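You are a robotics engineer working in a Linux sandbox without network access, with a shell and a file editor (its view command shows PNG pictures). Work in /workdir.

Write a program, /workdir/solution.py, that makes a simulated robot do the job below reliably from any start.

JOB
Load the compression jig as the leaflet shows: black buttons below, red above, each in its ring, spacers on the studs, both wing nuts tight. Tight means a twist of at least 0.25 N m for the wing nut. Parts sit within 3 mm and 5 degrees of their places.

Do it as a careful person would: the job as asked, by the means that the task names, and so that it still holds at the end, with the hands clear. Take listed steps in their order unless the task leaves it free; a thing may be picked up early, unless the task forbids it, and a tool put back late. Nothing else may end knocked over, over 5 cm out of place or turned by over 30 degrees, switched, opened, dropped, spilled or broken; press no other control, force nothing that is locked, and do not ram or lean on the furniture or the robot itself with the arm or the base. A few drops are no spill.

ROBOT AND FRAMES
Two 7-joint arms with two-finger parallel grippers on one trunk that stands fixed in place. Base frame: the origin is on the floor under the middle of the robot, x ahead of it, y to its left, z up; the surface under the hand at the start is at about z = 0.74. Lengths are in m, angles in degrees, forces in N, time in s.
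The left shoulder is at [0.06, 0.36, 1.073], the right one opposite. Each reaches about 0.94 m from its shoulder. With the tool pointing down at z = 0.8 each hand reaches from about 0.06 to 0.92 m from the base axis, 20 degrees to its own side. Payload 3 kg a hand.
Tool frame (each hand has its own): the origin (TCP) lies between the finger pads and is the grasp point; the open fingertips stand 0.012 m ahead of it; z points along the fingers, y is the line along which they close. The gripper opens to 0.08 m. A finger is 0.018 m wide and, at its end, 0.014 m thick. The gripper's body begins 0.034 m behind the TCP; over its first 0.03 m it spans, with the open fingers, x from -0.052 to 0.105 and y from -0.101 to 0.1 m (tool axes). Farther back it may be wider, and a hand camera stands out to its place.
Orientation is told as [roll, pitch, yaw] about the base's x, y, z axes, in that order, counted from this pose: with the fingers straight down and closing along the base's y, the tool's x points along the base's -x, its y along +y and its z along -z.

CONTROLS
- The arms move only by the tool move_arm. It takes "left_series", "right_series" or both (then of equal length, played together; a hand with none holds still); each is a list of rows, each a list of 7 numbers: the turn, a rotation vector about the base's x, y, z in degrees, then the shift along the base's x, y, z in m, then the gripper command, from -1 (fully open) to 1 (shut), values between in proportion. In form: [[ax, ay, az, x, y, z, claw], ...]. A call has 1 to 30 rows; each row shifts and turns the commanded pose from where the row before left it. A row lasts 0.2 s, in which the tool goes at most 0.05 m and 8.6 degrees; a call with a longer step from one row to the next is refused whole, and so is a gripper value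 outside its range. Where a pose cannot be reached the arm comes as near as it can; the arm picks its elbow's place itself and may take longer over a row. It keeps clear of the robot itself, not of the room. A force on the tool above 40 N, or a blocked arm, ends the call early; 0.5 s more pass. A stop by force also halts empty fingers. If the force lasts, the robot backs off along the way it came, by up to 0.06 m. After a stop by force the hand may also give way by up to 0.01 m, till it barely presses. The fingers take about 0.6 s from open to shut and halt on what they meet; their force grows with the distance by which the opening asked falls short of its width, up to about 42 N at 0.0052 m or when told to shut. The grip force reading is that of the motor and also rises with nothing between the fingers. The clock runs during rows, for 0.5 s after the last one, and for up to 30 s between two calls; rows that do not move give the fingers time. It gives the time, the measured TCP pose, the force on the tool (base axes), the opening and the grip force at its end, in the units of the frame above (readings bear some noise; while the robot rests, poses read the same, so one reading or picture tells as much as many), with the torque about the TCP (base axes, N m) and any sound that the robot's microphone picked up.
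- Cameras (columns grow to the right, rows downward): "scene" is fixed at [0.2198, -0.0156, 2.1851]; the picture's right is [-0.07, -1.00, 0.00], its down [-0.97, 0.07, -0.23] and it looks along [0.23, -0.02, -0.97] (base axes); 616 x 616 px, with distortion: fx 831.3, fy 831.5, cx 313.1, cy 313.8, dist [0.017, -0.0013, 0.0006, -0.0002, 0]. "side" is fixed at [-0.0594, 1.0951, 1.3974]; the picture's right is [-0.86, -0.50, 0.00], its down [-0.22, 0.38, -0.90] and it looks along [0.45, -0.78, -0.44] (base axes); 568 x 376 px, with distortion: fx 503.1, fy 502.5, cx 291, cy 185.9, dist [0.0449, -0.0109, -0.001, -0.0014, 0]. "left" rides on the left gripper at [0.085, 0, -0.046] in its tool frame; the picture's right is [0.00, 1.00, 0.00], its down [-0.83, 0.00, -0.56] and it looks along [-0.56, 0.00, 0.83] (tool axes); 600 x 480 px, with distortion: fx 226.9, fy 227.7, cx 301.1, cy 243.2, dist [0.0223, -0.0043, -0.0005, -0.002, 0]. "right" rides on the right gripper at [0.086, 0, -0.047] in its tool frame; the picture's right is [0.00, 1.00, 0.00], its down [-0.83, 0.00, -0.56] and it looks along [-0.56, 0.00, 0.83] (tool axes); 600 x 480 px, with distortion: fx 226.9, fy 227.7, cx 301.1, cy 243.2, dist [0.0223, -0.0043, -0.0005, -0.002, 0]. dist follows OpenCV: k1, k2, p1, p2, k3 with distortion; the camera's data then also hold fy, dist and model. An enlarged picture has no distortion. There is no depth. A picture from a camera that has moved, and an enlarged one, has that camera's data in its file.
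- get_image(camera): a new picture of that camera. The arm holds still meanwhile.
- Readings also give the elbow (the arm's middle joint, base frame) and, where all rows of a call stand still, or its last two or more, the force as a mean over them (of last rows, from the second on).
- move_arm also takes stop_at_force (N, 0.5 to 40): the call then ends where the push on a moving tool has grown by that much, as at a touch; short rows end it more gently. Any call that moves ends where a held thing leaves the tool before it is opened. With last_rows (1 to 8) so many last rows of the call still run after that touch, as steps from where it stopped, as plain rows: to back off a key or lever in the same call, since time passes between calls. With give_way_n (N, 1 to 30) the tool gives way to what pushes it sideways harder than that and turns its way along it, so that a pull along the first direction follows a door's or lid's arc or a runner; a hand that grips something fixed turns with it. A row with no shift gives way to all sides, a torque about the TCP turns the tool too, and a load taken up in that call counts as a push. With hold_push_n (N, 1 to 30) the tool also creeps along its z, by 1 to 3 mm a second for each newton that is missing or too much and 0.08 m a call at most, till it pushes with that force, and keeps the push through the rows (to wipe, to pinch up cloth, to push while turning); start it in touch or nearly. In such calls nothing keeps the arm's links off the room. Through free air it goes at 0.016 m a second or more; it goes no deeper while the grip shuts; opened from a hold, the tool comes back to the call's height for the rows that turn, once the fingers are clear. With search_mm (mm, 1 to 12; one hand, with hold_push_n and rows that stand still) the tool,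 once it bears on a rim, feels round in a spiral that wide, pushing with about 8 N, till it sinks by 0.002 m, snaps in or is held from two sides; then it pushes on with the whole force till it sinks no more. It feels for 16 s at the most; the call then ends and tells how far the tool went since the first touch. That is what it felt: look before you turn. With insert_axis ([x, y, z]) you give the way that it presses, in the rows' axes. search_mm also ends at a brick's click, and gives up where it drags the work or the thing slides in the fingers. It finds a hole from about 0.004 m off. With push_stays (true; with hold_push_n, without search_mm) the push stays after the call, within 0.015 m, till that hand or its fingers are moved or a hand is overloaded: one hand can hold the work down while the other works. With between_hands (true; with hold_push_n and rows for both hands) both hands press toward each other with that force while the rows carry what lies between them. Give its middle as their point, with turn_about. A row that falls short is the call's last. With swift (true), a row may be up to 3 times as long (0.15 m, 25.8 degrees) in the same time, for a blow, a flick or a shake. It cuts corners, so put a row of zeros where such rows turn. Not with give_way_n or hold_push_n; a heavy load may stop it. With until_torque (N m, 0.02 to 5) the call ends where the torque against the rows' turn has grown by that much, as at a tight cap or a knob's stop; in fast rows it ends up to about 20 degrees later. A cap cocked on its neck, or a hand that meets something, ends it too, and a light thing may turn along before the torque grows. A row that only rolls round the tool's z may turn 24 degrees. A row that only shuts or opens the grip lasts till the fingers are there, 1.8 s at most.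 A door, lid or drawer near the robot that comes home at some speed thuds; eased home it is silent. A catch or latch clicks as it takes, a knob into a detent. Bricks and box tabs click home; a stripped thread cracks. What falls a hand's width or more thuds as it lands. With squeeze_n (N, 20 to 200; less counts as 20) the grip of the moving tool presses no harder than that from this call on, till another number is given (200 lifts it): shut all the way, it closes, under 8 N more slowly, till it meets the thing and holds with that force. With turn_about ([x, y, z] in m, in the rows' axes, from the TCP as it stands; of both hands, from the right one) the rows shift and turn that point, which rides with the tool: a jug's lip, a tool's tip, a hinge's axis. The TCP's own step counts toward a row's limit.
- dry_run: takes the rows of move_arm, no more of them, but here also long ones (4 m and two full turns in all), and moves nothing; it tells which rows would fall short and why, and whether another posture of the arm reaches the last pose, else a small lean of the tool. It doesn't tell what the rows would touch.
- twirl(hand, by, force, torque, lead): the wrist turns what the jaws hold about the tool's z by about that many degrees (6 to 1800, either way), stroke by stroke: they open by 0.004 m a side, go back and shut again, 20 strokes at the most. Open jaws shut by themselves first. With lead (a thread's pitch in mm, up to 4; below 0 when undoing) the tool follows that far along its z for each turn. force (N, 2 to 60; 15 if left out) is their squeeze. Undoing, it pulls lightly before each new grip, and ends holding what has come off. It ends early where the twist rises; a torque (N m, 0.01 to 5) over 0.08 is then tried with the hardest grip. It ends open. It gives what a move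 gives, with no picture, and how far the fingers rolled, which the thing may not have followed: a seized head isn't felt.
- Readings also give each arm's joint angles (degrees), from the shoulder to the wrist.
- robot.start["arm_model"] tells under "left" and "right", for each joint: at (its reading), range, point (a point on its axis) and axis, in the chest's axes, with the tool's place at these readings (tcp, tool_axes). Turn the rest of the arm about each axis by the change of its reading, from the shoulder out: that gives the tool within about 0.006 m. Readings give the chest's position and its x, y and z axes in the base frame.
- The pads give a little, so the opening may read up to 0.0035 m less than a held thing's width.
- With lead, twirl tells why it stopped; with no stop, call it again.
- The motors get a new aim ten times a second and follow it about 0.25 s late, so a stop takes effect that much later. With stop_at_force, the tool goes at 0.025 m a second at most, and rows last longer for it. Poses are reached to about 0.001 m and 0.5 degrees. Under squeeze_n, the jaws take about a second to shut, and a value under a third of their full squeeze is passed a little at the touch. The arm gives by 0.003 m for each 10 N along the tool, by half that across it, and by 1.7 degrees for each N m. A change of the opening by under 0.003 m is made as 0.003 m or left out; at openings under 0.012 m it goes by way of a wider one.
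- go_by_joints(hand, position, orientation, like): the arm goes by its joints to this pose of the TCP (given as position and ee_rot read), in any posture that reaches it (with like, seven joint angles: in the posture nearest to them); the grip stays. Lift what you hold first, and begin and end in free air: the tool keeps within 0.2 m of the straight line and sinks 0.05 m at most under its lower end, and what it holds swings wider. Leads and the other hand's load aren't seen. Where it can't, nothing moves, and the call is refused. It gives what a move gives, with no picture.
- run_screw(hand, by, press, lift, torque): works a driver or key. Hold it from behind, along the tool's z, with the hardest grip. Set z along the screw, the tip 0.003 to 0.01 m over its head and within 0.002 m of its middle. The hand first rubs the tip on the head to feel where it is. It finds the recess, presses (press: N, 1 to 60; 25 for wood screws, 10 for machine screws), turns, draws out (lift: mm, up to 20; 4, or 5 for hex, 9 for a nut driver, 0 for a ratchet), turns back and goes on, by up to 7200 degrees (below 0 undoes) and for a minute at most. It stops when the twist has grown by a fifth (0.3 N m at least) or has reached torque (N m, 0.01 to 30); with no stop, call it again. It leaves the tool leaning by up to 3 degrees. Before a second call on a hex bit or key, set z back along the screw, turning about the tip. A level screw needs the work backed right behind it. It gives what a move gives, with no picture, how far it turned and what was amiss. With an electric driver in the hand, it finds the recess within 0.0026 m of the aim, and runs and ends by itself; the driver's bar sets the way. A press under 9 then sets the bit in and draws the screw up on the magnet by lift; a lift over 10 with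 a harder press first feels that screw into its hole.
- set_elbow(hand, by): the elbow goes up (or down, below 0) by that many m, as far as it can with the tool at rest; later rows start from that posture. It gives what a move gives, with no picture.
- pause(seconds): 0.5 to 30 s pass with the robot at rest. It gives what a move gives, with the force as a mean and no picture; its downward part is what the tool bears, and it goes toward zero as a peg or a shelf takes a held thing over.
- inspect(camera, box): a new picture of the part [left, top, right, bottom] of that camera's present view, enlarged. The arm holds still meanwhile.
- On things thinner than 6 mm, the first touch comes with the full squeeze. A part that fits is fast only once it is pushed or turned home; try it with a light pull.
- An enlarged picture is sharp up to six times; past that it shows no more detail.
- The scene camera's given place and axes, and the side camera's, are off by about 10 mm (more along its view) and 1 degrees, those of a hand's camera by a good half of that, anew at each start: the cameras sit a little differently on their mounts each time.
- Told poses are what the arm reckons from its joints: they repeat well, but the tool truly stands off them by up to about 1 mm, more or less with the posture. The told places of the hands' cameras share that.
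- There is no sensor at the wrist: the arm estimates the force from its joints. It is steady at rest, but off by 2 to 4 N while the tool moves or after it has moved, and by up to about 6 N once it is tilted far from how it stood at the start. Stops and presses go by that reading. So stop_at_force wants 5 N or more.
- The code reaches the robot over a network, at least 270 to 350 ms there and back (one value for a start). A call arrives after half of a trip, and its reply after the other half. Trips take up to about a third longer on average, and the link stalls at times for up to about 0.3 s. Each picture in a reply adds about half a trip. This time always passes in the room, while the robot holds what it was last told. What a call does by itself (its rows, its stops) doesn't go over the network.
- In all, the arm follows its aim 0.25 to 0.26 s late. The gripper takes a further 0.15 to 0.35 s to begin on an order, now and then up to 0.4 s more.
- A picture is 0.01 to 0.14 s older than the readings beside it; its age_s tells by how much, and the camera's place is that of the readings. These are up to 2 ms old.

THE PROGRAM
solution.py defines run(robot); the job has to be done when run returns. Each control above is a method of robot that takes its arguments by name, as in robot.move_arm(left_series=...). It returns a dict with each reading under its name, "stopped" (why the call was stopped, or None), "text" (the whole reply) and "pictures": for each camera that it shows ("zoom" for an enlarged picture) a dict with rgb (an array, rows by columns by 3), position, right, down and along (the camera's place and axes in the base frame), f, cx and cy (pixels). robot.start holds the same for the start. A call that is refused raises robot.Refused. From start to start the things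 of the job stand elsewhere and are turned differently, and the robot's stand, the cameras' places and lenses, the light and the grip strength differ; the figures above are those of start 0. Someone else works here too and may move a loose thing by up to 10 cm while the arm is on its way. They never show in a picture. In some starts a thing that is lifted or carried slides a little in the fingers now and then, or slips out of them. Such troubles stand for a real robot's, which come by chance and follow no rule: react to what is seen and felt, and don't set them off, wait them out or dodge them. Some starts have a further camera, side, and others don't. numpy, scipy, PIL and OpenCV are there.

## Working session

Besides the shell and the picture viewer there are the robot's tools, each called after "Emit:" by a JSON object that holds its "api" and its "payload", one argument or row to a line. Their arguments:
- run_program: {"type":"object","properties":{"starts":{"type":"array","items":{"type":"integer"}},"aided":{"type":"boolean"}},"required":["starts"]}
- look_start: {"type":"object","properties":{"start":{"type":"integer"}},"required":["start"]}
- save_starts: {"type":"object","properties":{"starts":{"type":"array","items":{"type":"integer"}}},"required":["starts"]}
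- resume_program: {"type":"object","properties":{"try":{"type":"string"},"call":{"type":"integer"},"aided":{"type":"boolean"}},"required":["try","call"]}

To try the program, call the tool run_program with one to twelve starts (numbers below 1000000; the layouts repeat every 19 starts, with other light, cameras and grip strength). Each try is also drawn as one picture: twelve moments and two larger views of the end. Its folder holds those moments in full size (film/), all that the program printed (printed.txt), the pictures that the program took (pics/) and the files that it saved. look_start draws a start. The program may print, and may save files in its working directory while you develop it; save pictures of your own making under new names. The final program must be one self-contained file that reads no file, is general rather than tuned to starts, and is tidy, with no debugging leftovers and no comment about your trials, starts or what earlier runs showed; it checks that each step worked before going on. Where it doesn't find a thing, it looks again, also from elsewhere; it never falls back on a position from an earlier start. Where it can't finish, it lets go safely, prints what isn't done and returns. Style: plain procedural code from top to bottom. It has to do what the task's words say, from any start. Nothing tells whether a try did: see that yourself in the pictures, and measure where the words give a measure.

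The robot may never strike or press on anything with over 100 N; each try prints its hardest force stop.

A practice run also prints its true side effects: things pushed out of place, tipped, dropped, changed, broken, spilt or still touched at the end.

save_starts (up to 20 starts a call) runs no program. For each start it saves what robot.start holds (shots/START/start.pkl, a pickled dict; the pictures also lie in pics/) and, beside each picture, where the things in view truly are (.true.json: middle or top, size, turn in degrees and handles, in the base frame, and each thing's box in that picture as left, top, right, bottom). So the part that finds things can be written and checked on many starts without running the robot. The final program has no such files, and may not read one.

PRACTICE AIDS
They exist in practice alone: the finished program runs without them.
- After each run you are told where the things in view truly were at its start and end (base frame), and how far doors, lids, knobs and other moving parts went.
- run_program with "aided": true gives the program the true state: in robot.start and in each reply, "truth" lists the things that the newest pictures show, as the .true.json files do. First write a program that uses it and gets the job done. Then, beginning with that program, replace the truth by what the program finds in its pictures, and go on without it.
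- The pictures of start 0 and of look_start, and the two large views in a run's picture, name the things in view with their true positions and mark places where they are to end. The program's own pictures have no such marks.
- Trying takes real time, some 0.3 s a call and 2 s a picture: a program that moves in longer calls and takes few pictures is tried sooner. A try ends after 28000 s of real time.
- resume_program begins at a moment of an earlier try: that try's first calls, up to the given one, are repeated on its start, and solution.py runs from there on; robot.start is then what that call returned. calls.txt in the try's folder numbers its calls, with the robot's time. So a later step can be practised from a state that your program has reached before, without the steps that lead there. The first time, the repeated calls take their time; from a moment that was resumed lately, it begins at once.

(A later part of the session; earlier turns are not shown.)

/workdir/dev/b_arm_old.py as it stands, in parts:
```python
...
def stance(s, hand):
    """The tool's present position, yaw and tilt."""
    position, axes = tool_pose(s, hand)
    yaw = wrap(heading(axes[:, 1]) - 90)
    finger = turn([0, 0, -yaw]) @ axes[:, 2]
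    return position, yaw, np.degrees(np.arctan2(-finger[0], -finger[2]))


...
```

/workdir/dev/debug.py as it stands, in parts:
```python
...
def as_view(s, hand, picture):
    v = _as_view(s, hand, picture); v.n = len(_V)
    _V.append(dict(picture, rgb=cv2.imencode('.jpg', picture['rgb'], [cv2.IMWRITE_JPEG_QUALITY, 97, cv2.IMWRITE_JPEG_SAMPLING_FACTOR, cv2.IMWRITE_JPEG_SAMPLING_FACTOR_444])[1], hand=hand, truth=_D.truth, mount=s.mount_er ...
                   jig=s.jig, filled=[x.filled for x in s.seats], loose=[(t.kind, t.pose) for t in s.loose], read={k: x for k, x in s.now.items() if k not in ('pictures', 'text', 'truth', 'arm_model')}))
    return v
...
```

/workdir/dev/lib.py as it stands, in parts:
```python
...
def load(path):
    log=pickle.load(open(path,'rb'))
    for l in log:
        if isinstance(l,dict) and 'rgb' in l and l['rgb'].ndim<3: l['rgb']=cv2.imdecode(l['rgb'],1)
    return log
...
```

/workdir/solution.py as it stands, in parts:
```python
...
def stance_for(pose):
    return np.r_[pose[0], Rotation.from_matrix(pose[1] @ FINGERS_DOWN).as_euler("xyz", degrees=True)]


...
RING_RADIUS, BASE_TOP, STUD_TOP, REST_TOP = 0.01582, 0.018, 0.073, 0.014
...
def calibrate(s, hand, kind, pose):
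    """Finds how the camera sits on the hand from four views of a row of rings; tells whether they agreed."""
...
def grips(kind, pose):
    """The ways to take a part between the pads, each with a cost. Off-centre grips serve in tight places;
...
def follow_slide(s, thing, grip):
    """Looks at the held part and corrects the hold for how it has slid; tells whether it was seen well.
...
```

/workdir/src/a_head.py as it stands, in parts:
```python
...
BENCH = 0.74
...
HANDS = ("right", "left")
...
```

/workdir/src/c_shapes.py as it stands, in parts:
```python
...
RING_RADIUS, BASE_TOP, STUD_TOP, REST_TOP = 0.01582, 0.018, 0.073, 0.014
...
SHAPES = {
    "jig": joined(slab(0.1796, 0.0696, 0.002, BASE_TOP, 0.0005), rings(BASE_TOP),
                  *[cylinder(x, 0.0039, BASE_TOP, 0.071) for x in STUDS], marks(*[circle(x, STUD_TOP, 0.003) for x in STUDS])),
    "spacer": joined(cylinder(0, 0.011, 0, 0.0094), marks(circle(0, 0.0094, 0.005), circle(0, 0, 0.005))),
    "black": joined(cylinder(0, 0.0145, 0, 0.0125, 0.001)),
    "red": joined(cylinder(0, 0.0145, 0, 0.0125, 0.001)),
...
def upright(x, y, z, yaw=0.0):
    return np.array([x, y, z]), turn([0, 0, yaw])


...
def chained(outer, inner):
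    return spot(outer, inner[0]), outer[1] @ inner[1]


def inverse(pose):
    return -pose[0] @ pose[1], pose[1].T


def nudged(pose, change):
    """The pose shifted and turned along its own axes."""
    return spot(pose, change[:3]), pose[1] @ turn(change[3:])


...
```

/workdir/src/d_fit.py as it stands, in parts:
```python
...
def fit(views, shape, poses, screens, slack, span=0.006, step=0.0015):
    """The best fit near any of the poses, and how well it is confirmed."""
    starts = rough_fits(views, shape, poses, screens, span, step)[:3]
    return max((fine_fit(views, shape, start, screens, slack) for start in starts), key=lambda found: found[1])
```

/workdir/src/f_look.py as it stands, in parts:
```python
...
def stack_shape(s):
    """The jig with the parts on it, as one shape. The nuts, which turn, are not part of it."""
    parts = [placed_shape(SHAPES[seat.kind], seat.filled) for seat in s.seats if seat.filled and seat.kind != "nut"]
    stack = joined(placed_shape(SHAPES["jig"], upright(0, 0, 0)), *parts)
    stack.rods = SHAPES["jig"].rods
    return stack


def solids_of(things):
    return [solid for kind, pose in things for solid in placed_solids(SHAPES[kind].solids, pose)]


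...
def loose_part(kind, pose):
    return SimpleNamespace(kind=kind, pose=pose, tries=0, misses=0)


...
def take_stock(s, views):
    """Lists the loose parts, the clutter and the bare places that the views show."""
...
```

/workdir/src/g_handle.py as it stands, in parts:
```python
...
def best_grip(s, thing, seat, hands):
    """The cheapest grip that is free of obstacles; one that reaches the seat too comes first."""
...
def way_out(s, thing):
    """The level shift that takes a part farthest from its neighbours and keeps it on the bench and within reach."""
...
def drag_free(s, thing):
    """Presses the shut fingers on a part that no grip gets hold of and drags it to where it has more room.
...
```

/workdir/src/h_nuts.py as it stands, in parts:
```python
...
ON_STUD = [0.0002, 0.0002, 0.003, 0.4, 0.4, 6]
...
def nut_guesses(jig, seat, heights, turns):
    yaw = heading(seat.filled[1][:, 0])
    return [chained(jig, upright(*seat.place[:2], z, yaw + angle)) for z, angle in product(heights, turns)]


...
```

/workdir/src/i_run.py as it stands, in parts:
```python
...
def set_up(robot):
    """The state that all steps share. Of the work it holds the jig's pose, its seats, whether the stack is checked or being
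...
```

View /tmp/a.png

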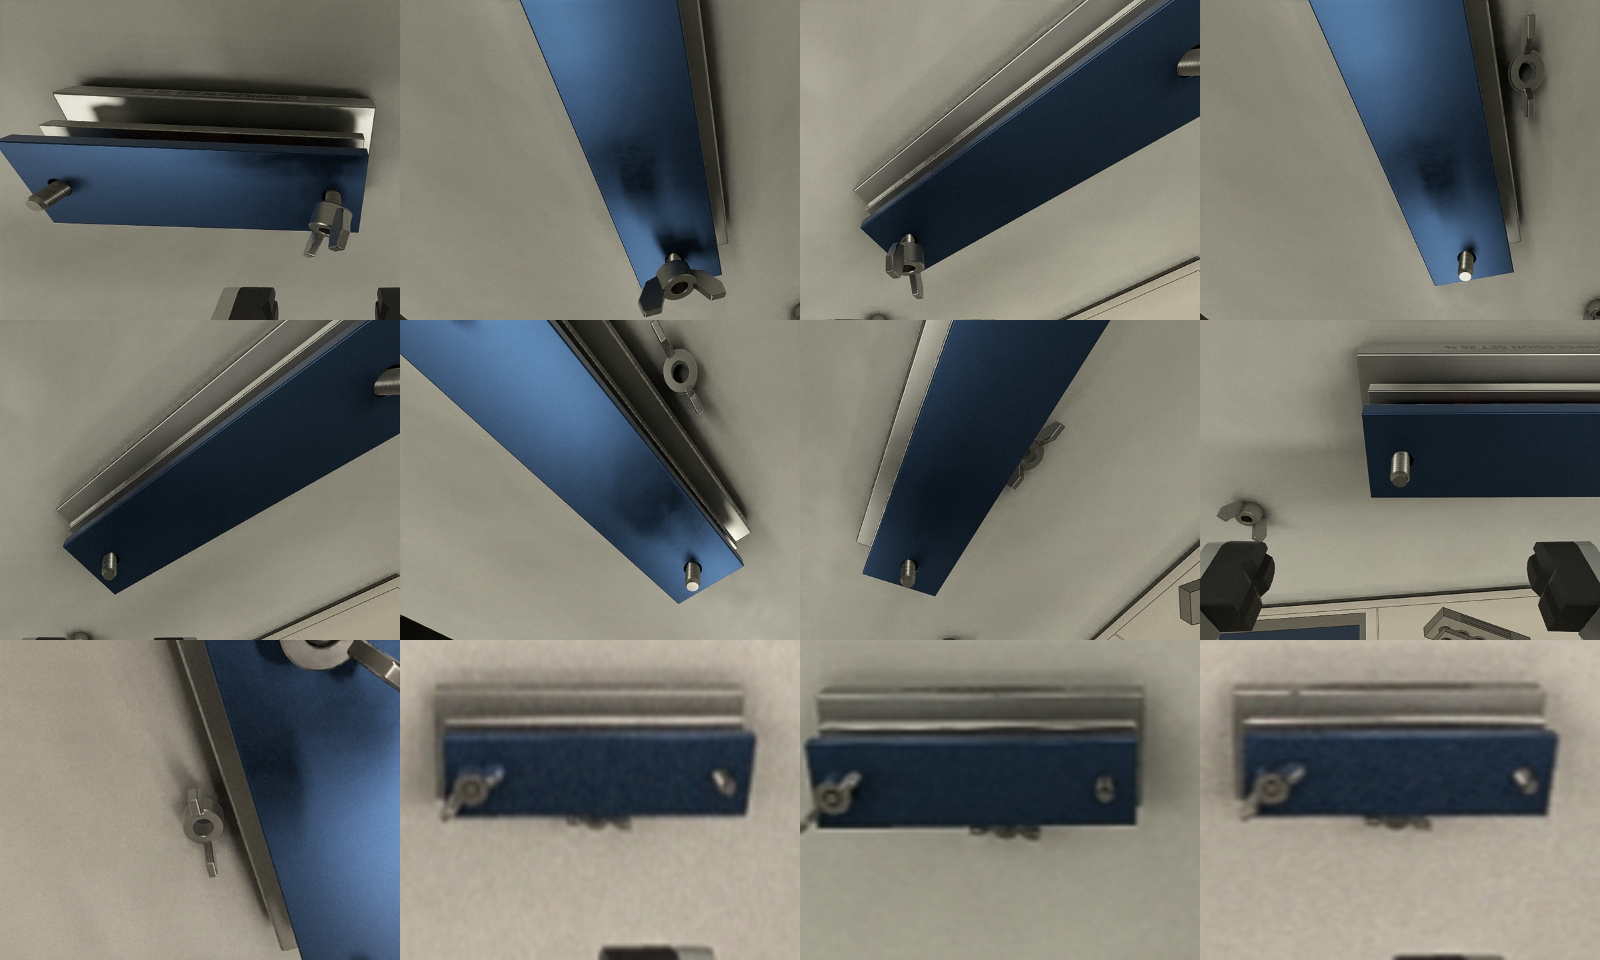

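```bash
cd /workdir && cat > dev/t_167.py <<'E'
import sys; sys.path.insert(0,'/workdir/dev')
from env import *
import json, env, time
s=set_up(SimpleNamespace(start=pickle.load(open(f'/workdir/shots/{167%19}/start.pkl','rb'))))
R='/workdir/runs/060_start167/pics/'
F=lambda p:'<%.1f %.1f %.1f|%.1f %.1f %.1f>'%(*(p[0]*1e3),*Rotation.from_matrix(p[1]).as_euler('xyz',degrees=True))
def pic(n):
    d=json.load(open(R+n+'.json')); d={k:(np.array(v) if isinstance(v,list) else v) for k,v in d.items()}; d['rgb']=cv2.imread(R+n+'.png')[...,::-1].copy(); return d
s.jig=upright(0.718,0,BENCH,-90)
for x in s.seats[:-2]: x.filled=upright(*x.place)
def V(n,h,w=0.08): s.now[h+'_width']=w; return as_view(s,h,pic(n))
if __name__=='__main__':
    for n in (322,331,333):
      for h in HANDS[:1]:
        v=V(f'{n}_zoom',h,0.032); s.jig=upright(0.718,0,BENCH,-90)
        jig,q=fit([v],stack_shape(s),[s.jig],[],[0.01,0.01,0.01,1,1,3],0.012,0.002)
        scr=solids_of([('jig',jig),('top',chained(jig,s.seats[11].filled))])
        seat=s.seats[12]; seat.filled=upright(-0.0665,0,0.065)
        for tilts,slack in (([(0,0)],ON_STUD),(list(product((-20,-10,0,10,20),repeat=2)),[0.003,0.003,0.003,8,8,8])):
            g=[nudged(p,[0,0,0,a,b,0]) for p in nut_guesses(jig,seat,[0.062,0.065,0.068,0.071],range(0,180,10)) for a,b in tilts]
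            p,qq=fit([v],SHAPES['nut'],g,scr,slack,0.003*(len(tilts)>1),0.001); print(n,'%.2f'%q,F(chained(inverse(jig),p)),'%.2f'%qq)
        seat.filled=None
    print(STUD_TOP, s.seats[12].place, np.abs(SHAPES['jig'].skin).max(0), np.abs(SHAPES['top'].skin).max(0))
    s.jig=upright(0.718,0,BENCH,-90); s.seats[13].filled=upright(0.0665,0,0.0615,41); s.dropped={'nut'}
    views=[V(n,n[4:]) for n in '609_right 611_right 613_right 616_left 618_left 620_left'.split()]
    take_stock(s,views); print(F(s.jig),[(t.kind,F(t.pose)) for t in s.loose])
    c=s.clutter; print('clutter near', c[np.hypot(*(c[:,:2]-[0.769,0.009]).T)<0.06].round(3).tolist())
    s.jig=upright(0.718,0,BENCH,-90)
    for clutter in (c, c[np.hypot(*(c[:,:2]-[0.72,0]).T)>0.12]):
        s.clutter=clutter; th=loose_part('nut',upright(0.769,0.009,BENCH,84)); s.loose=[th]
        g=best_grip(s,th,s.seats[12],HANDS); print('grip',g and (g.hand,g.stance.round(3),g.by_wings))
        env.make_way=lambda s,h:None; env.travel=lambda s,h,st:print('  drag',h,st.round(3)) or True; env.let_go=lambda *a:None; env.survey=lambda s:None
        s.blocked=[]; print('way',way_out(s,th)); drag_free(s,th)
E
python3 dev/t_167.py; python3 - <<'E'
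import cv2,numpy as np
P='/workdir/runs/060_start167/pics/'
c=lambda n,x,y:cv2.resize(cv2.getRectSubPix(cv2.imread(P+n+'_zoom.png'),(220,220),(x,y)),(500,500),interpolation=cv2.INTER_CUBIC)
im=cv2.imread(P+'322_zoom.png'); h,w=im.shape[:2]; print(w,h)
cv2.imwrite('/tmp/a.png',np.clip(1.5*np.hstack([c('322',w*.83,h*.68),c('331',w*.7,h*.8),c('333',w*.27,h*.8)]),0,255).astype('u1'))
E
grep -n "def hand_boxes" -A 22 src/*.py; grep -n "def reachable" -B 32 -A 16 src/b_arm.py
```

```text
322 0.70 <-66.5 -0.0 68.3|-0.0 -0.0 40.2> 0.36
322 0.70 <-63.4 1.8 68.1|-24.1 9.7 24.6> 0.36
331 0.65 <-66.5 0.0 62.0|0.0 0.0 0.0> 0.00
331 0.65 <-66.7 -0.9 62.0|20.6 19.2 3.6> 0.22
333 0.65 <-66.5 0.0 61.8|-0.0 0.0 49.5> 0.24
333 0.65 <-68.8 -0.8 71.3|-19.3 16.2 126.4> 0.51
0.073 [-0.0665  0.      0.059 ] [0.0898 0.0348 0.071 ] [0.083 0.024 0.008]
<718.4 -1.7 740.0|0.0 0.0 -89.1> [('nut', '<716.0 62.0 799.0|0.0 0.0 0.0>')]
clutter near []
grip None
way [0.0283 0.0283 0.    ]
grip None
way [0.0283 0.0283 0.    ]
600 479
src/c_shapes.py:118:def hand_boxes(opening):
src/c_shapes.py-119-    """The palm, camera, wrist and fingers as boxes (lowest and highest corner) in the tool's frame."""
src/c_shapes.py-120-    half = opening / 2
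src/c_shapes.py-121-    boxes = [((-0.021, -0.102, -0.065), (0.021, 0.102, -0.034)), ((-0.032, -0.102, -0.105), (0.032, 0.102, -0.055)),
src/c_shapes.py-122-             ((-0.053, -0.04, -0.1), (-0.02, 0.04, -0.044)), ((0.02, -0.014, -0.1), (0.108, 0.014, -0.0485)),
src/c_shapes.py-123-             ((-0.055, -0.055, -0.25), (0.055, 0.055, -0.1))]
src/c_shapes.py-124-    for reach, thick, low, high in ((0.009, 0.014, -0.007, 0.012), (0.011, 0.027, -0.034, -0.007)):
src/c_shapes.py-125-        boxes += [((-reach, half, low), (reach, half + thick, high)), ((-reach, -half - thick, low), (reach, -half, high))]
src/c_shapes.py-126-    return np.array(boxes)
src/c_shapes.py-127-
src/c_shapes.py-128-
src/c_shapes.py-129-def box_solid(low, high):
src/c_shapes.py-130-    return np.c_[np.vstack([np.eye(3), -np.eye(3)]), np.r_[-high, low]]
src/c_shapes.py-131-
src/c_shapes.py-132-
src/c_shapes.py-133-def unhidden(points, eye, solids):
src/c_shapes.py-134-    """Which points have a free line of sight to the eye."""
src/c_shapes.py-135-    free = np.ones(len(points), bool)
src/c_shapes.py-136-    for planes in solids:
src/c_shapes.py-137-        outside = points @ planes[:, :3].T + planes[:, 3] + 0.0003
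src/c_shapes.py-138-        rate = (eye - points) @ planes[:, :3].T + 1e-12
src/c_shapes.py-139-        crossing = -outside / rate
src/c_shapes.py-140-        enter = np.where(rate < 0, crossing, 0).max(1, initial=0)
42-def stance_for(pose):
43-    return np.r_[pose[0], Rotation.from_matrix(pose[1] @ FINGERS_DOWN).as_euler("xyz", degrees=True)]
44-
45-
46-def at_height(stance, z):
47-    return np.r_[stance[:2], z, stance[3:]]
48-
49-
50-def easy_yaw(s, hand, place):
51-    """The yaw at which the last joint stands in the middle of its range."""
52-    return heading(place[:3] - s.shoulder[hand]) - 45 * SIDE[hand]
53-
54-
55-def wrist_turn(s, hand, stance):
56-    return wrap(stance[5] - easy_yaw(s, hand, stance))
57-
58-
59-def wrist_of(stance, source):
60-    """The middle of the wrist and the axis that it bends about, if the forearm comes from the source."""
61-    finger = tool_pose(stance)[1][:, 2]
62-    flange = stance[:3] - 0.207 * finger
63-    axis = np.cross(finger, flange - source)
64-    axis /= np.linalg.norm(axis)
65-    return flange + 0.088 * np.cross(finger, axis), axis
66-
67-
68-def spare_reach(s, hand, stance):
69-    """How far the arm is from being fully stretched or folded; below 0 where it cannot get there."""
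70-    span = np.linalg.norm(wrist_of(stance, s.shoulder[hand])[0] - s.shoulder[hand])
71-    return min(0.714 - span, span - 0.24)
72-
73-
74:def reachable(s, hand, stance):
75-    return abs(wrist_turn(s, hand, stance)) <= 140 and spare_reach(s, hand, stance) >= 0
76-
77-
78-def within_reach(s, hand, stance):
79-    """The stance, shifted toward the middle of the arm's reach as far as it needs."""
80-    stance = np.array(stance, float)
81-    while spare_reach(s, hand, stance) < 0 and abs(apart(stance, s.shoulder[hand]) - 0.55) > 0.01:
82-        outward = towards(heading(stance[:3] - s.shoulder[hand]))
83-        stance[:3] += 0.004 * outward * np.sign(0.55 - apart(stance, s.shoulder[hand]))
84-    return stance
85-
86-
87-def between(s, hand, a, b, step):
88-    """The stances from a to b, a row apart, with the wrist turning the way its range allows."""
89-    change = b - a
90-    change[5] = wrap(easy_yaw(s, hand, b) - easy_yaw(s, hand, a)) + wrist_turn(s, hand, b) - wrist_turn(s, hand, a)
```

View /tmp/a.png

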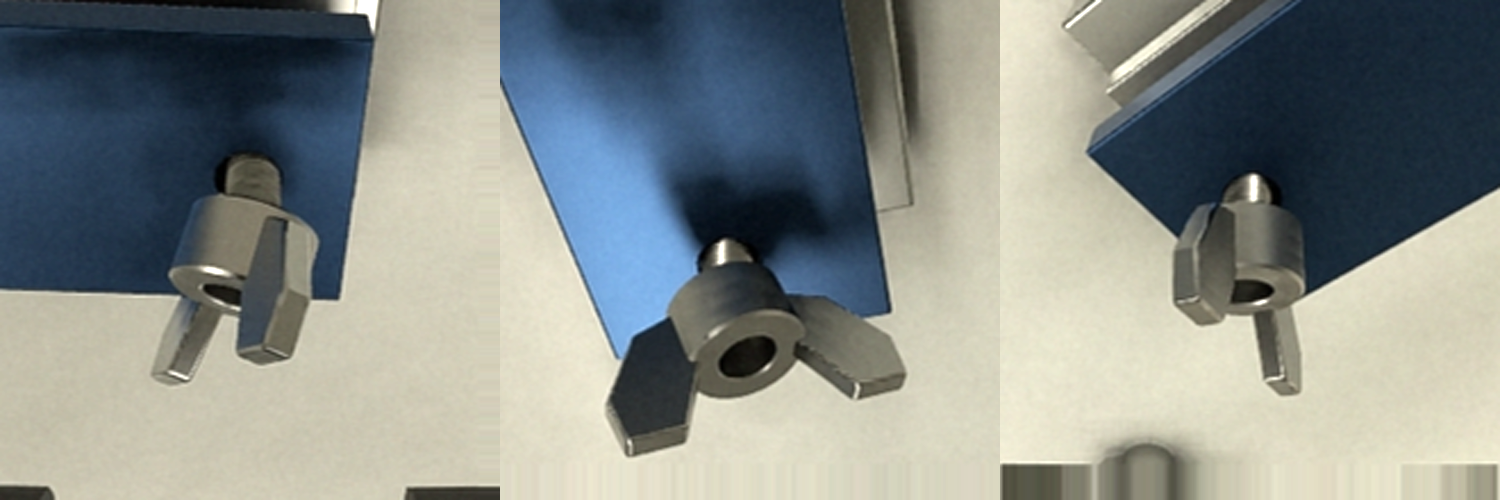

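```bash
cd /workdir && python3 - <<'E'
import cv2,numpy as np
P='/workdir/runs/060_start167/pics/'
ims=[cv2.resize(cv2.imread(P+n+'_zoom.png'),(600,480)) for n in '308 314 315 478 483 492'.split()]
cv2.imwrite('/tmp/a.png',np.clip(1.3*np.vstack([np.hstack(ims[:3]),np.hstack(ims[3:])]),0,255).astype('u1'))
E
cat dev/debug.py; ls runs | tail -45 | tr '\n' ' '; ls runs/*/log.pkl | wc -l; sed -n 90,175p src/b_arm.py
```

```text
# ======== dev-only logging wrapper
import re, pickle, time, traceback, functools
_L = open('log.txt', 'w'); _V = []; stance_of = reading; _D = SimpleNamespace(depth=0, calls=0, truth=None, s=None)
def _f(x):
    if isinstance(x, tuple) and len(x) == 2 and isinstance(x[1], np.ndarray) and x[1].shape == (3, 3):
        e = Rotation.from_matrix(x[1]).as_euler('xyz', degrees=True)
        return '<%.1f %.1f %.1f|%.1f %.1f %.1f>' % (*(x[0] * 1e3), *e)
    if isinstance(x, np.ndarray) and x.shape == (6,): return '[%.1f %.1f %.1f|%.1f %.1f %.1f]' % (*(x[:3] * 1e3), *x[3:])
    if isinstance(x, np.ndarray): return str(np.round(x, 4).tolist()) if x.size < 5 else '#'
    if isinstance(x, (float, np.floating)): return '%.3g' % x
    if isinstance(x, SimpleNamespace):
        d = vars(x)
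        if 'robot' in d: return ''
        if 'rgb' in d: return 'v%d' % d.get('n', -1)
        if 'place' in d: return 'seat(%s %.0f %s)' % (x.kind, x.place[0] * 1e3, _f(x.filled))
        if 'hold' in d: return 'grip(%s %s hold %s)' % (x.hand, _f(x.stance), _f(x.hold))
        if 'pose' in d: return '%s%s' % (x.kind, _f(x.pose))
    if isinstance(x, (list, tuple)): return '(' + ' '.join(_f(y) for y in x) + ')' if len(x) < 5 else '(%s ..%d)' % (_f(x[0]), len(x))
    if isinstance(x, dict): return ' '.join('%s=%s' % (k, _f(v)) for k, v in x.items())
    return re.sub(r'stopped in row (\d+) \(\w+ hand\): ([^;]{0,45}).*', r'STOP\1 \2', str(x))
def _log(t): _L.write('  ' * _D.depth + t + '\n'); _L.flush()
def _wrap(name, pre):
    fn = globals()[name]
    def w(*a, **k):
        real = a
        if name == 'fit': a = (a[0], next((n for n, x in SHAPES.items() if x is a[1]), 'jig'), *a[2:])
        head = name + ' ' + ' '.join(_f(x) for x in (a[:2] if name in ('fit', 'colour_agrees') else a)) + ' ' + _f(k)
        if pre: _log('%s @%d' % (head, _D.calls)); _D.depth += 1
        try: r = fn(*real, **k)
        finally: _D.depth -= pre
        s = _D.s; extra = ''
        if name in ('move', 'spin', 'set_jaws') or (name == 'play' and 'search_mm' in k):
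            h = a[1]; extra = ' at %s w%.1f F%s M%s' % (_f(stance_of(s, h)), s.now[h + '_width'] * 1e3, s.now[h + '_ft_force'], s.now[h + '_moment'][2])
            if name == 'move':
                off = a[2][-1] - stance_of(s, h); head = 'move %s %s %s' % (h[0], _f(a[2][-1]), _f(k))
                extra = ' off %.1f %.1f %.1f|%.1f' % (*(off[:3] * 1e3), np.abs(wrap(off[3:])).max()) + (extra if r or k.get('stop_at_force') else '')
                drift = wrap(SIDE[h] * wrist_turn(s, h, stance_of(s, h)) - 45 - s.now[h + '_joint angles'][6])
                if abs(drift) > 30: extra += ' DRIFT %.0f %s' % (drift, s.now[h + '_joint angles'])
                if np.linalg.norm(off[:3]) > 0.006 and not r: extra += ' SHORT ' + s.now['text'][:300].replace('\n', ' ')
            if name == 'play': head = 'search'
        elif name == 'play': return r
        if name == 'fit' and _D.truth:
            c = spot(r[0], [0, 0, HEIGHT.get(a[1], 0.073) / 2]); nm = {'jig': 'com', 'black': 'rub', 'red': 'rub', 'nut': 'win'}.get(a[1], a[1][:3])
            ts = [t for t in _D.truth if t['name'].startswith(nm)]
            if ts:
                t = min(ts, key=lambda t: np.linalg.norm(c - t['centre'])); extra = ' vs truth %s tilt %s yaw %s' % (np.round((c - t['centre']) * 1e3, 1), t.get('tilt'), t.get('yaw'))
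        if name == 'take_stock': extra = ' jig %s loose %s' % (_f(s.jig), ' '.join('%s(%.0f %.0f)' % (t.kind, *(t.pose[0][:2] * 1e3)) for t in s.loose))
        if name == 'calibrate': extra = ' mount ' + _f(s.mount_error[a[1]])
        if name == 'follow_slide':
            extra = ' hold ' + _f(a[2].hold); tool = tool_pose(s.stance[a[2].hand]); ts = [t for t in _D.truth or [] if np.linalg.norm(t['centre'] - tool[0]) < 0.03]
            if ts: extra += ' TRUE %s tilt %s' % (np.round((ts[0]['centre'] - tool[0]) @ tool[1] * 1e3, 1), ts[0]['tilt'])
        if name == 'check_seat': extra = ' ' + _f(a[2])
        _log(('' if pre else head) + '-> ' + (name + ' ' if pre else '') + _f(r) + extra)
        return r
    globals()[name] = w
_order, _as_view, _set_up, _run = order, as_view, set_up, run
def order(s, name, **k):
    _D.calls += 1; e0 = s.now.get(k.get('hand', '') + '_elbow')
    r = _order(s, name, **k)
    if name == 'set_elbow': _log('ELBOW @%d %s %s -> %s off %s %s' % (_D.calls, k['hand'], e0, r[k['hand'] + '_elbow'], _f(reading(s, k['hand']) - s.stance[k['hand']]), r['text'][:120].split('\n')[0]))
    if r.get('truth') and name in ('get_image', 'inspect'): _D.truth = r['truth']
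    if r.get('stopped') and not re.search('changed by as much|torque grew|it sank', r['stopped']): _log('ODDSTOP @%d t%.0f %s %s' % (_D.calls, r['clock'], r['stopped'][:150], ' '.join(_f(reading(s, h)) for h in HANDS)))
    if r.get('sound') or 'thud' in r.get('text', '') or 'crack' in r.get('text', ''): _log('SOUND ' + str(re.findall('heard: (.*)', r['text'])))
    return r
def as_view(s, hand, picture):
    v = _as_view(s, hand, picture); v.n = len(_V)
    _V.append(dict(picture, rgb=cv2.imencode('.jpg', picture['rgb'], [cv2.IMWRITE_JPEG_QUALITY, 97, cv2.IMWRITE_JPEG_SAMPLING_FACTOR, cv2.IMWRITE_JPEG_SAMPLING_FACTOR_444])[1], hand=hand, truth=_D.truth, mount=s.mount_error[hand], call=_D.calls,
                   jig=s.jig, filled=[x.filled for x in s.seats], loose=[(t.kind, t.pose) for t in s.loose], read={k: x for k, x in s.now.items() if k not in ('pictures', 'text', 'truth', 'arm_model')}))
    return v
def set_up(robot):
    _D.s = _set_up(robot); return _D.s
for _n in 'fit move spin play set_jaws take_stock best_grip strays stance_at_bare_place colour_agrees way_out button_offset'.split():
    if _n in globals(): _wrap(_n, 0)
for _n in 'calibrate survey examine check_stack check_seat approach seat_part gauge_nuts crept_buttons unload undo_nuts pick_up follow_slide put_down carry_to_seat lower_onto_seat bring see_nut stroke centre_button feel_for_stud measure run_nut_down tighten drag_free level_plate'.split():
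    if _n in globals(): _wrap(_n, 1)
_give_up = give_up
def give_up(s, trouble):
    _log(traceback.format_exc()); _give_up(s, trouble)
def _evaluate(robot):
    T = robot.get_image(camera='scene').get('truth') or []
    J = [t for t in T if t['name'] == 'compression jig']
    if not J: return
    jp = upright(*J[0]['centre'][:2], BENCH, J[0]['yaw']); out = []; worst = 0
    for seat in _D.s.seats:
        nm = {'black': 'rub', 'red': 'rub', 'nut': 'win'}.get(seat.kind, seat.kind[:3])
        q = min(((np.array(t['centre']) - jp[0]) @ jp[1] - seat.place - UP * HEIGHT[seat.kind] / 2 for t in T if t['name'].startswith(nm)), key=np.linalg.norm, default=UP) * 1e3
        if seat.kind in BUTTONS: out.append('%.1f' % np.hypot(*q[:2]))
        elif seat.kind == 'nut': out.append('n%.1f' % q[2])
        worst = max(worst, np.linalg.norm(q))
    _L.write('EVAL worst %.1f: %s\n' % (worst, ' '.join(out)))
def run(robot):
    t0 = time.time()
    try: _run(robot)
    except Exception:
        _log(traceback.format_exc()); print(traceback.format_exc()[-300:])
    if _D.truth: _evaluate(robot)
    _L.write('STACK ' + ' '.join(_f(x) for x in _D.s.seats) + '\n'); _log('END sim %.0f s, real %.0f s, %d calls' % (_D.s.now['clock'], time.time() - t0, _D.calls))
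    pickle.dump(_V, open('log.pkl', 'wb'))
054_start112 054_start113 054_start114 054_start118 055_start118 056_start101 056_start103 056_start107 056_start110 056_start112 056_start118 056_start120 056_start139 057_start140 057_start141 057_start142 057_start143 057_start144 057_start145 057_start146 057_start147 057_start148 057_start149 057_start150 057_start151 058_start152 058_start153 058_start154 058_start155 058_start156 058_start157 058_start158 059_start158 060_start166 060_start167 060_start168 060_start169 060_start170 060_start171 060_start172 060_start173 060_start174 060_start175 060_start176 060_start177 171
    change[5] = wrap(easy_yaw(s, hand, b) - easy_yaw(s, hand, a)) + wrist_turn(s, hand, b) - wrist_turn(s, hand, a)
    count = int(max(np.linalg.norm(change[:3]) / step, np.abs(change[3:]).sum() / 8)) + 1
    return [a + change * k / count for k in range(1, count + 1)]


def stepped(pose, row):
    return pose[0] + row[3:], turn(row[:3]) @ pose[1]


def play(s, hand, rows, **options):
    """Plays rows of turn and shift at the hand's present opening; tells why it stopped, if it did.
    The readings are noisier than the arm, so the stance follows the rows and only large differences count in full."""
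    claw = 1 - s.opening[hand] / 0.04
    for first in range(0, len(rows), 30):
        series = rows[first:first + 30]
        reply = order(s, "move_arm", **{hand + "_series": [[*map(float, row), claw] for row in series]}, **options)
        aim = stance_for(reduce(stepped, series, tool_pose(s.stance[hand])))
        off = reading(s, hand) - aim
        off[3:] = wrap(off[3:])
        limit = np.array([0.001] * 3 + [0.7] * 3)
        s.stance[hand] = aim + off * np.where(np.abs(off) > limit, 1, 0.2)
        if reply["stopped"] or (np.abs(off) > 5 * limit).any():
            return reply["stopped"] or "the arm fell short"
    return None


def move(s, hand, stances, step=0.045, **options):
    """Goes through the stances in straight legs; tells why it stopped, if it did."""
    last, rows = s.stance[hand], []
    pose = tool_pose(last)
    for target in stances:
        for last in between(s, hand, last, target, step):
            twist = Rotation.from_matrix(tool_pose(last)[1] @ pose[1].T).as_rotvec(degrees=True)
            rows.append(np.r_[twist.round(1), (last[:3] - pose[0]).round(4)])
            pose = stepped(pose, rows[-1])
    return play(s, hand, rows + [np.zeros(6)], **options)


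def raise_elbow(s, hand):
    """Brings the elbow back up where it has wandered aside, as it does when the wrist turns."""
    sideways = towards(heading(wrist_of(s.stance[hand], s.shoulder[hand])[0] - s.shoulder[hand]) + 90)
    if abs((s.now[hand + "_elbow"] - s.shoulder[hand]) @ sideways) > 0.12:
        order(s, "set_elbow", hand=hand, by=0.3)


def unwind_wrist(s, hand):
    """Turns the wrist back where it has flipped over, which would leave it against its stops."""
    if abs(s.now[hand + "_joint angles"][4]) > 100:
        place = np.r_[s.shoulder[hand][:2], 1.0] + 0.5 * towards(heading(s.stance[hand][:3] - s.shoulder[hand]))
        yaw = float(easy_yaw(s, hand, place))
        order(s, "go_by_joints", hand=hand, position=place.tolist(), orientation=[0, 0, yaw], like=[0, 0, 0, 130, 0, 57, 0])
        s.stance[hand] = reading(s, hand)


def travel(s, hand, target):
    """Rises, crosses over everything on the bench and comes down to the target; tells why it stopped, if it did."""
    here, low = s.stance[hand], target[2] < TRAVEL_Z
    start, end = (at_height(stance, max(stance[2], TRAVEL_Z)) for stance in (here, target))
    crossing = [within_reach(s, hand, stance) for stance in between(s, hand, start, end, 0.04)]
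    stopped = move(s, hand, [start] * int(here[2] < TRAVEL_Z - 0.002) + crossing + [target] * int(low))
    if not stopped and not low:
        raise_elbow(s, hand)
    return stopped


def set_jaws(s, hand, opening):
    """Opens or shuts the jaws and tells the opening that they came to."""
    s.opening[hand] = opening
    play(s, hand, [np.zeros(6)] * 2)
    return s.now[hand + "_width"]


def park(s, hand):
    place = np.array([0.45, 0.6 * SIDE[hand], 1.05])
    if np.linalg.norm(s.stance[hand][:3] - place) > 0.02:
        travel(s, hand, np.r_[place, 0, 0, easy_yaw(s, hand, place)])


def make_way(s, hand):
    """Parks the other arm."""
    park(s, HANDS[hand == HANDS[0]])
```

View /tmp/a.png

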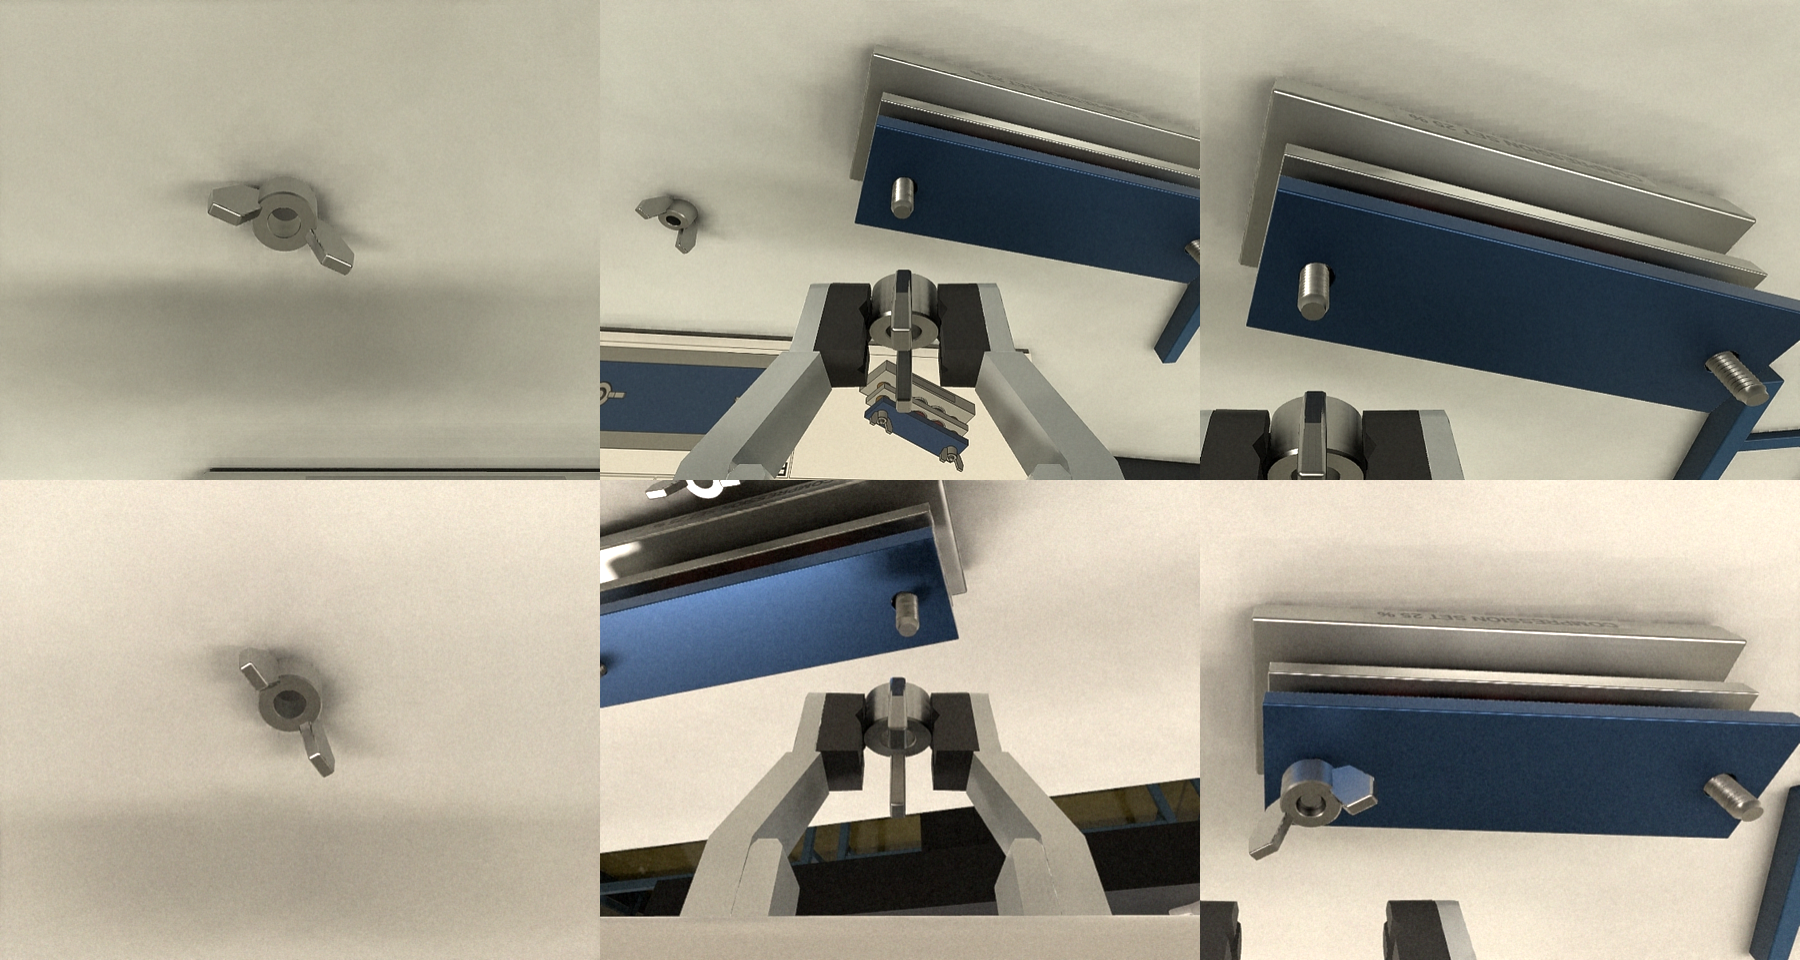

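```bash
cd /workdir && cat > dev/t_167b.py <<'E'
from t_167 import *
print(HANDS)
env.make_way=lambda s,h:None; env.travel=lambda *a:None
for h,ns in (('left',(21,23,26,28)),('right',(32,35,38,40))):
  for kind,pose in (('jig',upright(0.718,0,BENCH,-90)),('middle',upright(0.772,0.23,BENCH+REST_TOP,-66))):
    it=iter(ns); env.snap=lambda s,hand,*a:V('%03d_zoom'%next(it),hand)
    ok=calibrate(s,h,kind,pose); print(h,kind,ok,s.mount_error[h].round(4))
    if ok: break
for n,h in ((314,'left'),(483,'right')):
    v=V(f'{n}_zoom',h,0.0165); tool=chained(v.told,inverse(s.told_mount[h])); print(n,stance_for(tool).round(4))
    st=stance_for(tool); g=[g for g in grips('nut',upright(0.6,0,BENCH,0))][0]; print(' nominal',F(g.hold))
    s.stance[h]=st; g.hand=h; env.snap=lambda *a:v; h0=g.hold
    _fit=env.fit
    def pf(*a):
        r=_fit(*a); print('   fit',F(chained(inverse(tool),r[0])),'%.2f'%r[1]); return r
    env.fit=pf
    print(' follow',follow_slide(s,loose_part('nut',None),g),F(g.hold))
    for x in (-0.006,-0.004,-0.002,0,0.002,0.004,0.006):
        pose=chained(tool,(h0[0]+[x,0,0],h0[1]))
        gs=[nudged(pose,[0,0,z,0,t,0]) for z in np.arange(-0.008,0.003,0.001) for t in range(-30,31,6)]
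        print('  x',x,end=''); pf([v],SHAPES['nut'],gs,[],[0.001,0.001,0.003,0.2,3,3],0,0.001)
    env.fit=_fit
E
cd dev && python3 t_167b.py; cd ..; grep -h -A3 "follow_slide.* nut<" runs/0[45]*/log.txt | grep -- "-> follow_slide" | grep TRUE | sed 's/.*hold/hold/' | sort | uniq | awk '{print}' | shuf -n 400 --random-source=solution.py | awk '{x=$2; sub("<","",x); print}' | head -70
```

```text
('right', 'left')
left jig True [0.0019 0.0026 0.0138 0.5415 0.0107 0.007 ]
right jig True [ 0.0007 -0.0002 -0.0053 -0.007   0.2075  0.0245]
314 [ 0.7193 -0.0624  0.8549  0.155  -0.1324 14.8721]
 nominal <0.0 0.0 14.0|180.0 0.0 180.0>
   fit <0.0 -0.1 12.0|180.0 0.0 179.7> 0.50
   fit <-0.0 -0.3 12.9|-179.9 -6.9 179.3> 0.55
 follow True <0.0 -0.1 12.0|180.0 0.0 179.7>
  x -0.006   fit <-6.2 -0.6 11.8|-179.8 -18.2 179.6> 0.65
  x -0.004   fit <-4.1 -0.1 11.7|-179.5 -24.1 178.9> 0.62
  x -0.002   fit <-1.9 -0.5 13.0|-180.0 0.5 -178.2> 0.52
  x 0   fit <-0.1 -0.0 14.0|-179.9 -24.5 179.8> 0.52
  x 0.002   fit <2.1 -0.0 13.1|-179.8 -24.7 179.6> 0.49
  x 0.004   fit <4.2 0.0 12.2|-179.5 -24.0 178.9> 0.51
  x 0.006   fit <5.8 -0.1 11.6|-179.5 -29.3 179.1> 0.54
483 [  0.7191  -0.0646   0.8553   0.0284  -0.1868 164.9645]
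 nominal <0.0 0.0 14.0|180.0 0.0 180.0>
   fit <-0.0 0.1 14.1|180.0 -0.0 -179.8> 0.90
   fit <-0.1 0.1 14.2|180.0 -3.7 -179.9> 0.83
 follow True <-0.0 0.1 14.1|180.0 -0.0 -179.8>
  x -0.006   fit <-6.1 -0.0 17.5|-179.9 5.0 -179.3> 0.77
  x -0.004   fit <-3.6 0.1 16.4|180.0 0.8 -179.9> 0.86
  x -0.002   fit <-1.8 0.1 15.2|180.0 0.6 -179.8> 0.91
  x 0   fit <-0.1 0.1 14.1|180.0 -0.1 -179.8> 0.90
  x 0.002   fit <2.0 0.1 13.0|180.0 -0.9 -179.8> 0.87
  x 0.004   fit <3.9 0.1 11.6|-180.0 -5.4 180.0> 0.83
  x 0.006   fit <5.9 0.1 11.0|-180.0 -4.1 179.9> 0.76
hold <-0.0 0.0 13.2|180.0 0.0 -179.8> TRUE [-0.4  0.1  2.1] tilt 0
hold <-0.0 0.0 13.5|-180.0 -0.0 178.9> TRUE [-0.7  0.1  3.2] tilt 0
hold <-0.0 0.0 13.5|-180.0 0.0 179.6> TRUE [-0.9  0.2  3. ] tilt 0
hold <-0.0 1.0 14.1|-180.0 0.0 -0.9> TRUE [-0.5 -0.2  4. ] tilt 0
hold <0.0 -0.3 14.7|-180.0 0.0 179.5> TRUE [1.  0.3 4. ] tilt 1
hold <0.0 -0.1 14.1|180.0 0.0 179.5> TRUE [-0.1 -0.1  3.9] tilt 0
hold <0.0 -0.1 14.5|-180.0 0.0 179.5> TRUE [0.2 0.3 3. ] tilt 0
hold <0.0 0.0 13.2|180.0 -0.0 179.9> TRUE [-0.1  0.6  3. ] tilt 0
hold <-0.0 0.0 14.3|180.0 0.0 179.5> TRUE [ 0.2 -0.1  4. ] tilt 0
hold <0.0 0.1 13.5|-180.0 0.0 -179.7> TRUE [-0.2 -0.3  3. ] tilt 0
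hold <0.0 -0.3 14.2|180.0 -0.0 0.2> TRUE [0.5 0.3 3. ] tilt 0
hold <0.0 -0.3 13.2|-180.0 0.0 -178.8> TRUE [0.6 0.3 2.1] tilt 0
hold <-0.0 0.1 14.6|-180.0 0.0 179.3> TRUE [0.3 0.2 4. ] tilt 0
hold <-0.0 -0.2 13.1|-180.0 0.0 -179.7> TRUE [-0.2 -0.3  3. ] tilt 0
hold <-0.0 -0.1 14.1|-180.0 -0.0 -179.7> TRUE [0.3 0.1 4. ] tilt 1
hold <0.0 0.0 14.3|180.0 0.0 -179.3> TRUE [1.  0.2 3. ] tilt 0
hold <0.0 0.1 13.7|-180.0 -0.0 0.4> TRUE [-0.4  0.7  3.9] tilt 1
hold <0.0 0.1 14.2|180.0 0.0 179.6> TRUE [-0.5 -0.1  3.9] tilt 1
hold <0.0 -0.4 14.7|-180.0 0.0 -179.6> TRUE [0.2 0.4 3.1] tilt 0
hold <0.0 0.1 14.6|-180.0 0.0 179.9> TRUE [ 0.  -0.1  3.8] tilt 0
hold <0.0 0.2 14.1|180.0 0.0 178.6> TRUE [ 0.1 -0.   4. ] tilt 0
hold <0.0 0.1 13.5|180.0 0.0 160.3> TRUE [-0.5  0.1  3. ] tilt 0
hold <0.0 0.1 14.4|-180.0 0.0 -179.8> TRUE [0.4 0.8 3. ] tilt 0
hold <-0.0 -0.3 14.0|-180.0 0.0 -179.8> TRUE [-0.7 -0.3  3.9] tilt 0
hold <-0.0 0.3 13.6|-180.0 0.0 -179.1> TRUE [0.1 0.9 3. ] tilt 2
hold <-0.0 -0.2 14.7|-180.0 0.0 -178.1> TRUE [0.5 0.5 3.9] tilt 0
hold <-0.0 -0.4 13.8|-180.0 -0.0 179.6> TRUE [-0.2 -0.2  3. ] tilt 0
hold <0.0 0.1 13.8|180.0 0.0 159.8> TRUE [0.1 0.4 3. ] tilt 0
hold <-0.0 0.3 13.9|180.0 0.0 179.7> TRUE [0.2 0.8 3. ] tilt 1
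hold <-0.0 -0.3 12.5|-180.0 -0.0 -179.7> TRUE [-0.9 -0.8  3. ] tilt 1
hold <0.0 0.3 13.9|180.0 -0.4 -179.6> TRUE [-0.3  1.2  4. ] tilt 1
hold <-0.0 0.4 13.3|-180.0 0.0 0.3> TRUE [-0.5  0.1  2.9] tilt 1
hold <0.0 0.5 13.8|180.0 0.0 179.8> TRUE [0.8 1.  3.1] tilt 0
hold <0.0 0.2 14.7|180.0 0.0 179.9> TRUE [0.7 0.4 4. ] tilt 0
hold <-0.0 -0.3 12.6|-180.0 -0.0 -179.6> TRUE [-0.2 -0.4  1.9] tilt 1
hold <-0.0 0.4 13.9|180.0 -0.0 179.9> TRUE [0.6 1.8 4. ] tilt 0
hold <0.0 0.4 13.5|-180.0 0.0 180.0> TRUE [0.5 0.5 2.1] tilt 0
hold <0.0 0.2 14.8|-180.0 0.0 -179.6> TRUE [1.2 0.2 4. ] tilt 0
hold <-0.0 -0.0 14.3|180.0 -0.0 -179.5> TRUE [0.1 0.4 4. ] tilt 0
hold <0.0 0.3 14.1|180.0 -0.0 0.6> TRUE [-0.2  0.2  4.1] tilt 1
hold <-0.0 -1.0 13.0|180.0 0.0 0.6> TRUE [1.1 0.3 2.1] tilt 0
hold <0.0 0.3 14.2|180.0 -0.0 0.8> TRUE [-0.  -0.3  4. ] tilt 0
hold <0.1 -0.3 13.6|-180.0 0.0 -159.2> TRUE [-0.1  0.4  2.8] tilt 0
hold <-0.1 -0.3 14.3|180.0 -0.0 159.3> TRUE [ 0.3 -0.   3.1] tilt 0
hold <0.1 -0.3 13.9|180.0 0.0 20.7> TRUE [-0.3 -0.   3.1] tilt 0
hold <-0.0 0.7 13.1|-180.0 0.0 0.1> TRUE [-0.5  0.6  2.9] tilt 0
hold <0.1 -0.2 14.2|-180.0 0.0 -159.4> TRUE [ 0.2 -0.1  3.1] tilt 0
hold <0.1 0.2 14.0|180.0 -0.0 159.9> TRUE [-0.7  0.   3.9] tilt 0
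hold <-0.0 0.2 13.4|180.0 0.0 179.9> TRUE [-1.2  0.6  3.1] tilt 0
hold <0.0 0.5 14.1|180.0 -0.0 -0.1> TRUE [0.4 0.8 3.9] tilt 0
hold <0.0 0.7 14.0|180.0 0.0 179.7> TRUE [ 0.9 -0.4  2.9] tilt 0
hold <0.2 -0.5 13.5|-180.0 0.0 -159.7> TRUE [-0.1  0.1  3. ] tilt 0
hold <0.0 -0.2 14.0|-180.0 -0.0 1.1> TRUE [0.4 0.4 3.1] tilt 0
hold <-0.1 0.2 14.2|-180.0 -0.0 -159.7> TRUE [-1.1  0.8  4. ] tilt 0
hold <-0.0 0.2 14.2|-180.0 0.0 -179.7> TRUE [0.3 1.2 3.9] tilt 0
hold <-0.1 -0.2 14.0|180.0 0.0 159.6> TRUE [ 0.  -0.   3.1] tilt 0
hold <-0.0 0.3 13.8|-180.0 0.0 -179.5> TRUE [0.6 0.7 2.9] tilt 0
hold <0.0 0.8 14.5|-180.0 0.0 -0.7> TRUE [1.2 0.5 3.1] tilt 0
hold <-0.0 0.2 13.1|180.0 0.0 179.8> TRUE [0.2 0.6 3.1] tilt 1
hold <0.1 -0.4 13.7|-180.0 0.0 -159.0> TRUE [0.4 0.4 3. ] tilt 0
hold <-0.0 0.4 13.4|180.0 0.0 178.0> TRUE [-0.8  0.1  3. ] tilt 0
hold <0.0 -0.2 13.3|-180.0 0.0 -179.9> TRUE [0.4 0.5 2.1] tilt 0
hold <-0.0 -0.2 13.5|-180.0 -0.0 179.9> TRUE [-0.3 -0.5  3. ] tilt 1
hold <-0.0 0.5 13.7|180.0 -0.0 -178.1> TRUE [-0.7  0.2  3.9] tilt 0
hold <0.0 -0.0 14.7|180.0 0.0 -179.0> TRUE [1. 0. 3.] tilt 1
hold <0.1 0.3 14.3|180.0 0.0 160.2> TRUE [0.8 0.6 3. ] tilt 0
hold <-0.0 0.5 13.8|180.0 0.0 0.4> TRUE [0.6 0.1 3. ] tilt 0
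hold <-0.0 -0.1 14.8|-180.0 -0.0 -20.2> TRUE [0.4 0.2 4. ] tilt 0
hold <0.0 0.1 13.7|-180.0 -0.0 -20.7> TRUE [-0.3  0.   3. ] tilt 0
hold <-0.0 -0.2 13.9|-180.0 -0.0 179.7> TRUE [0.4 0.6 2.9] tilt 1
```

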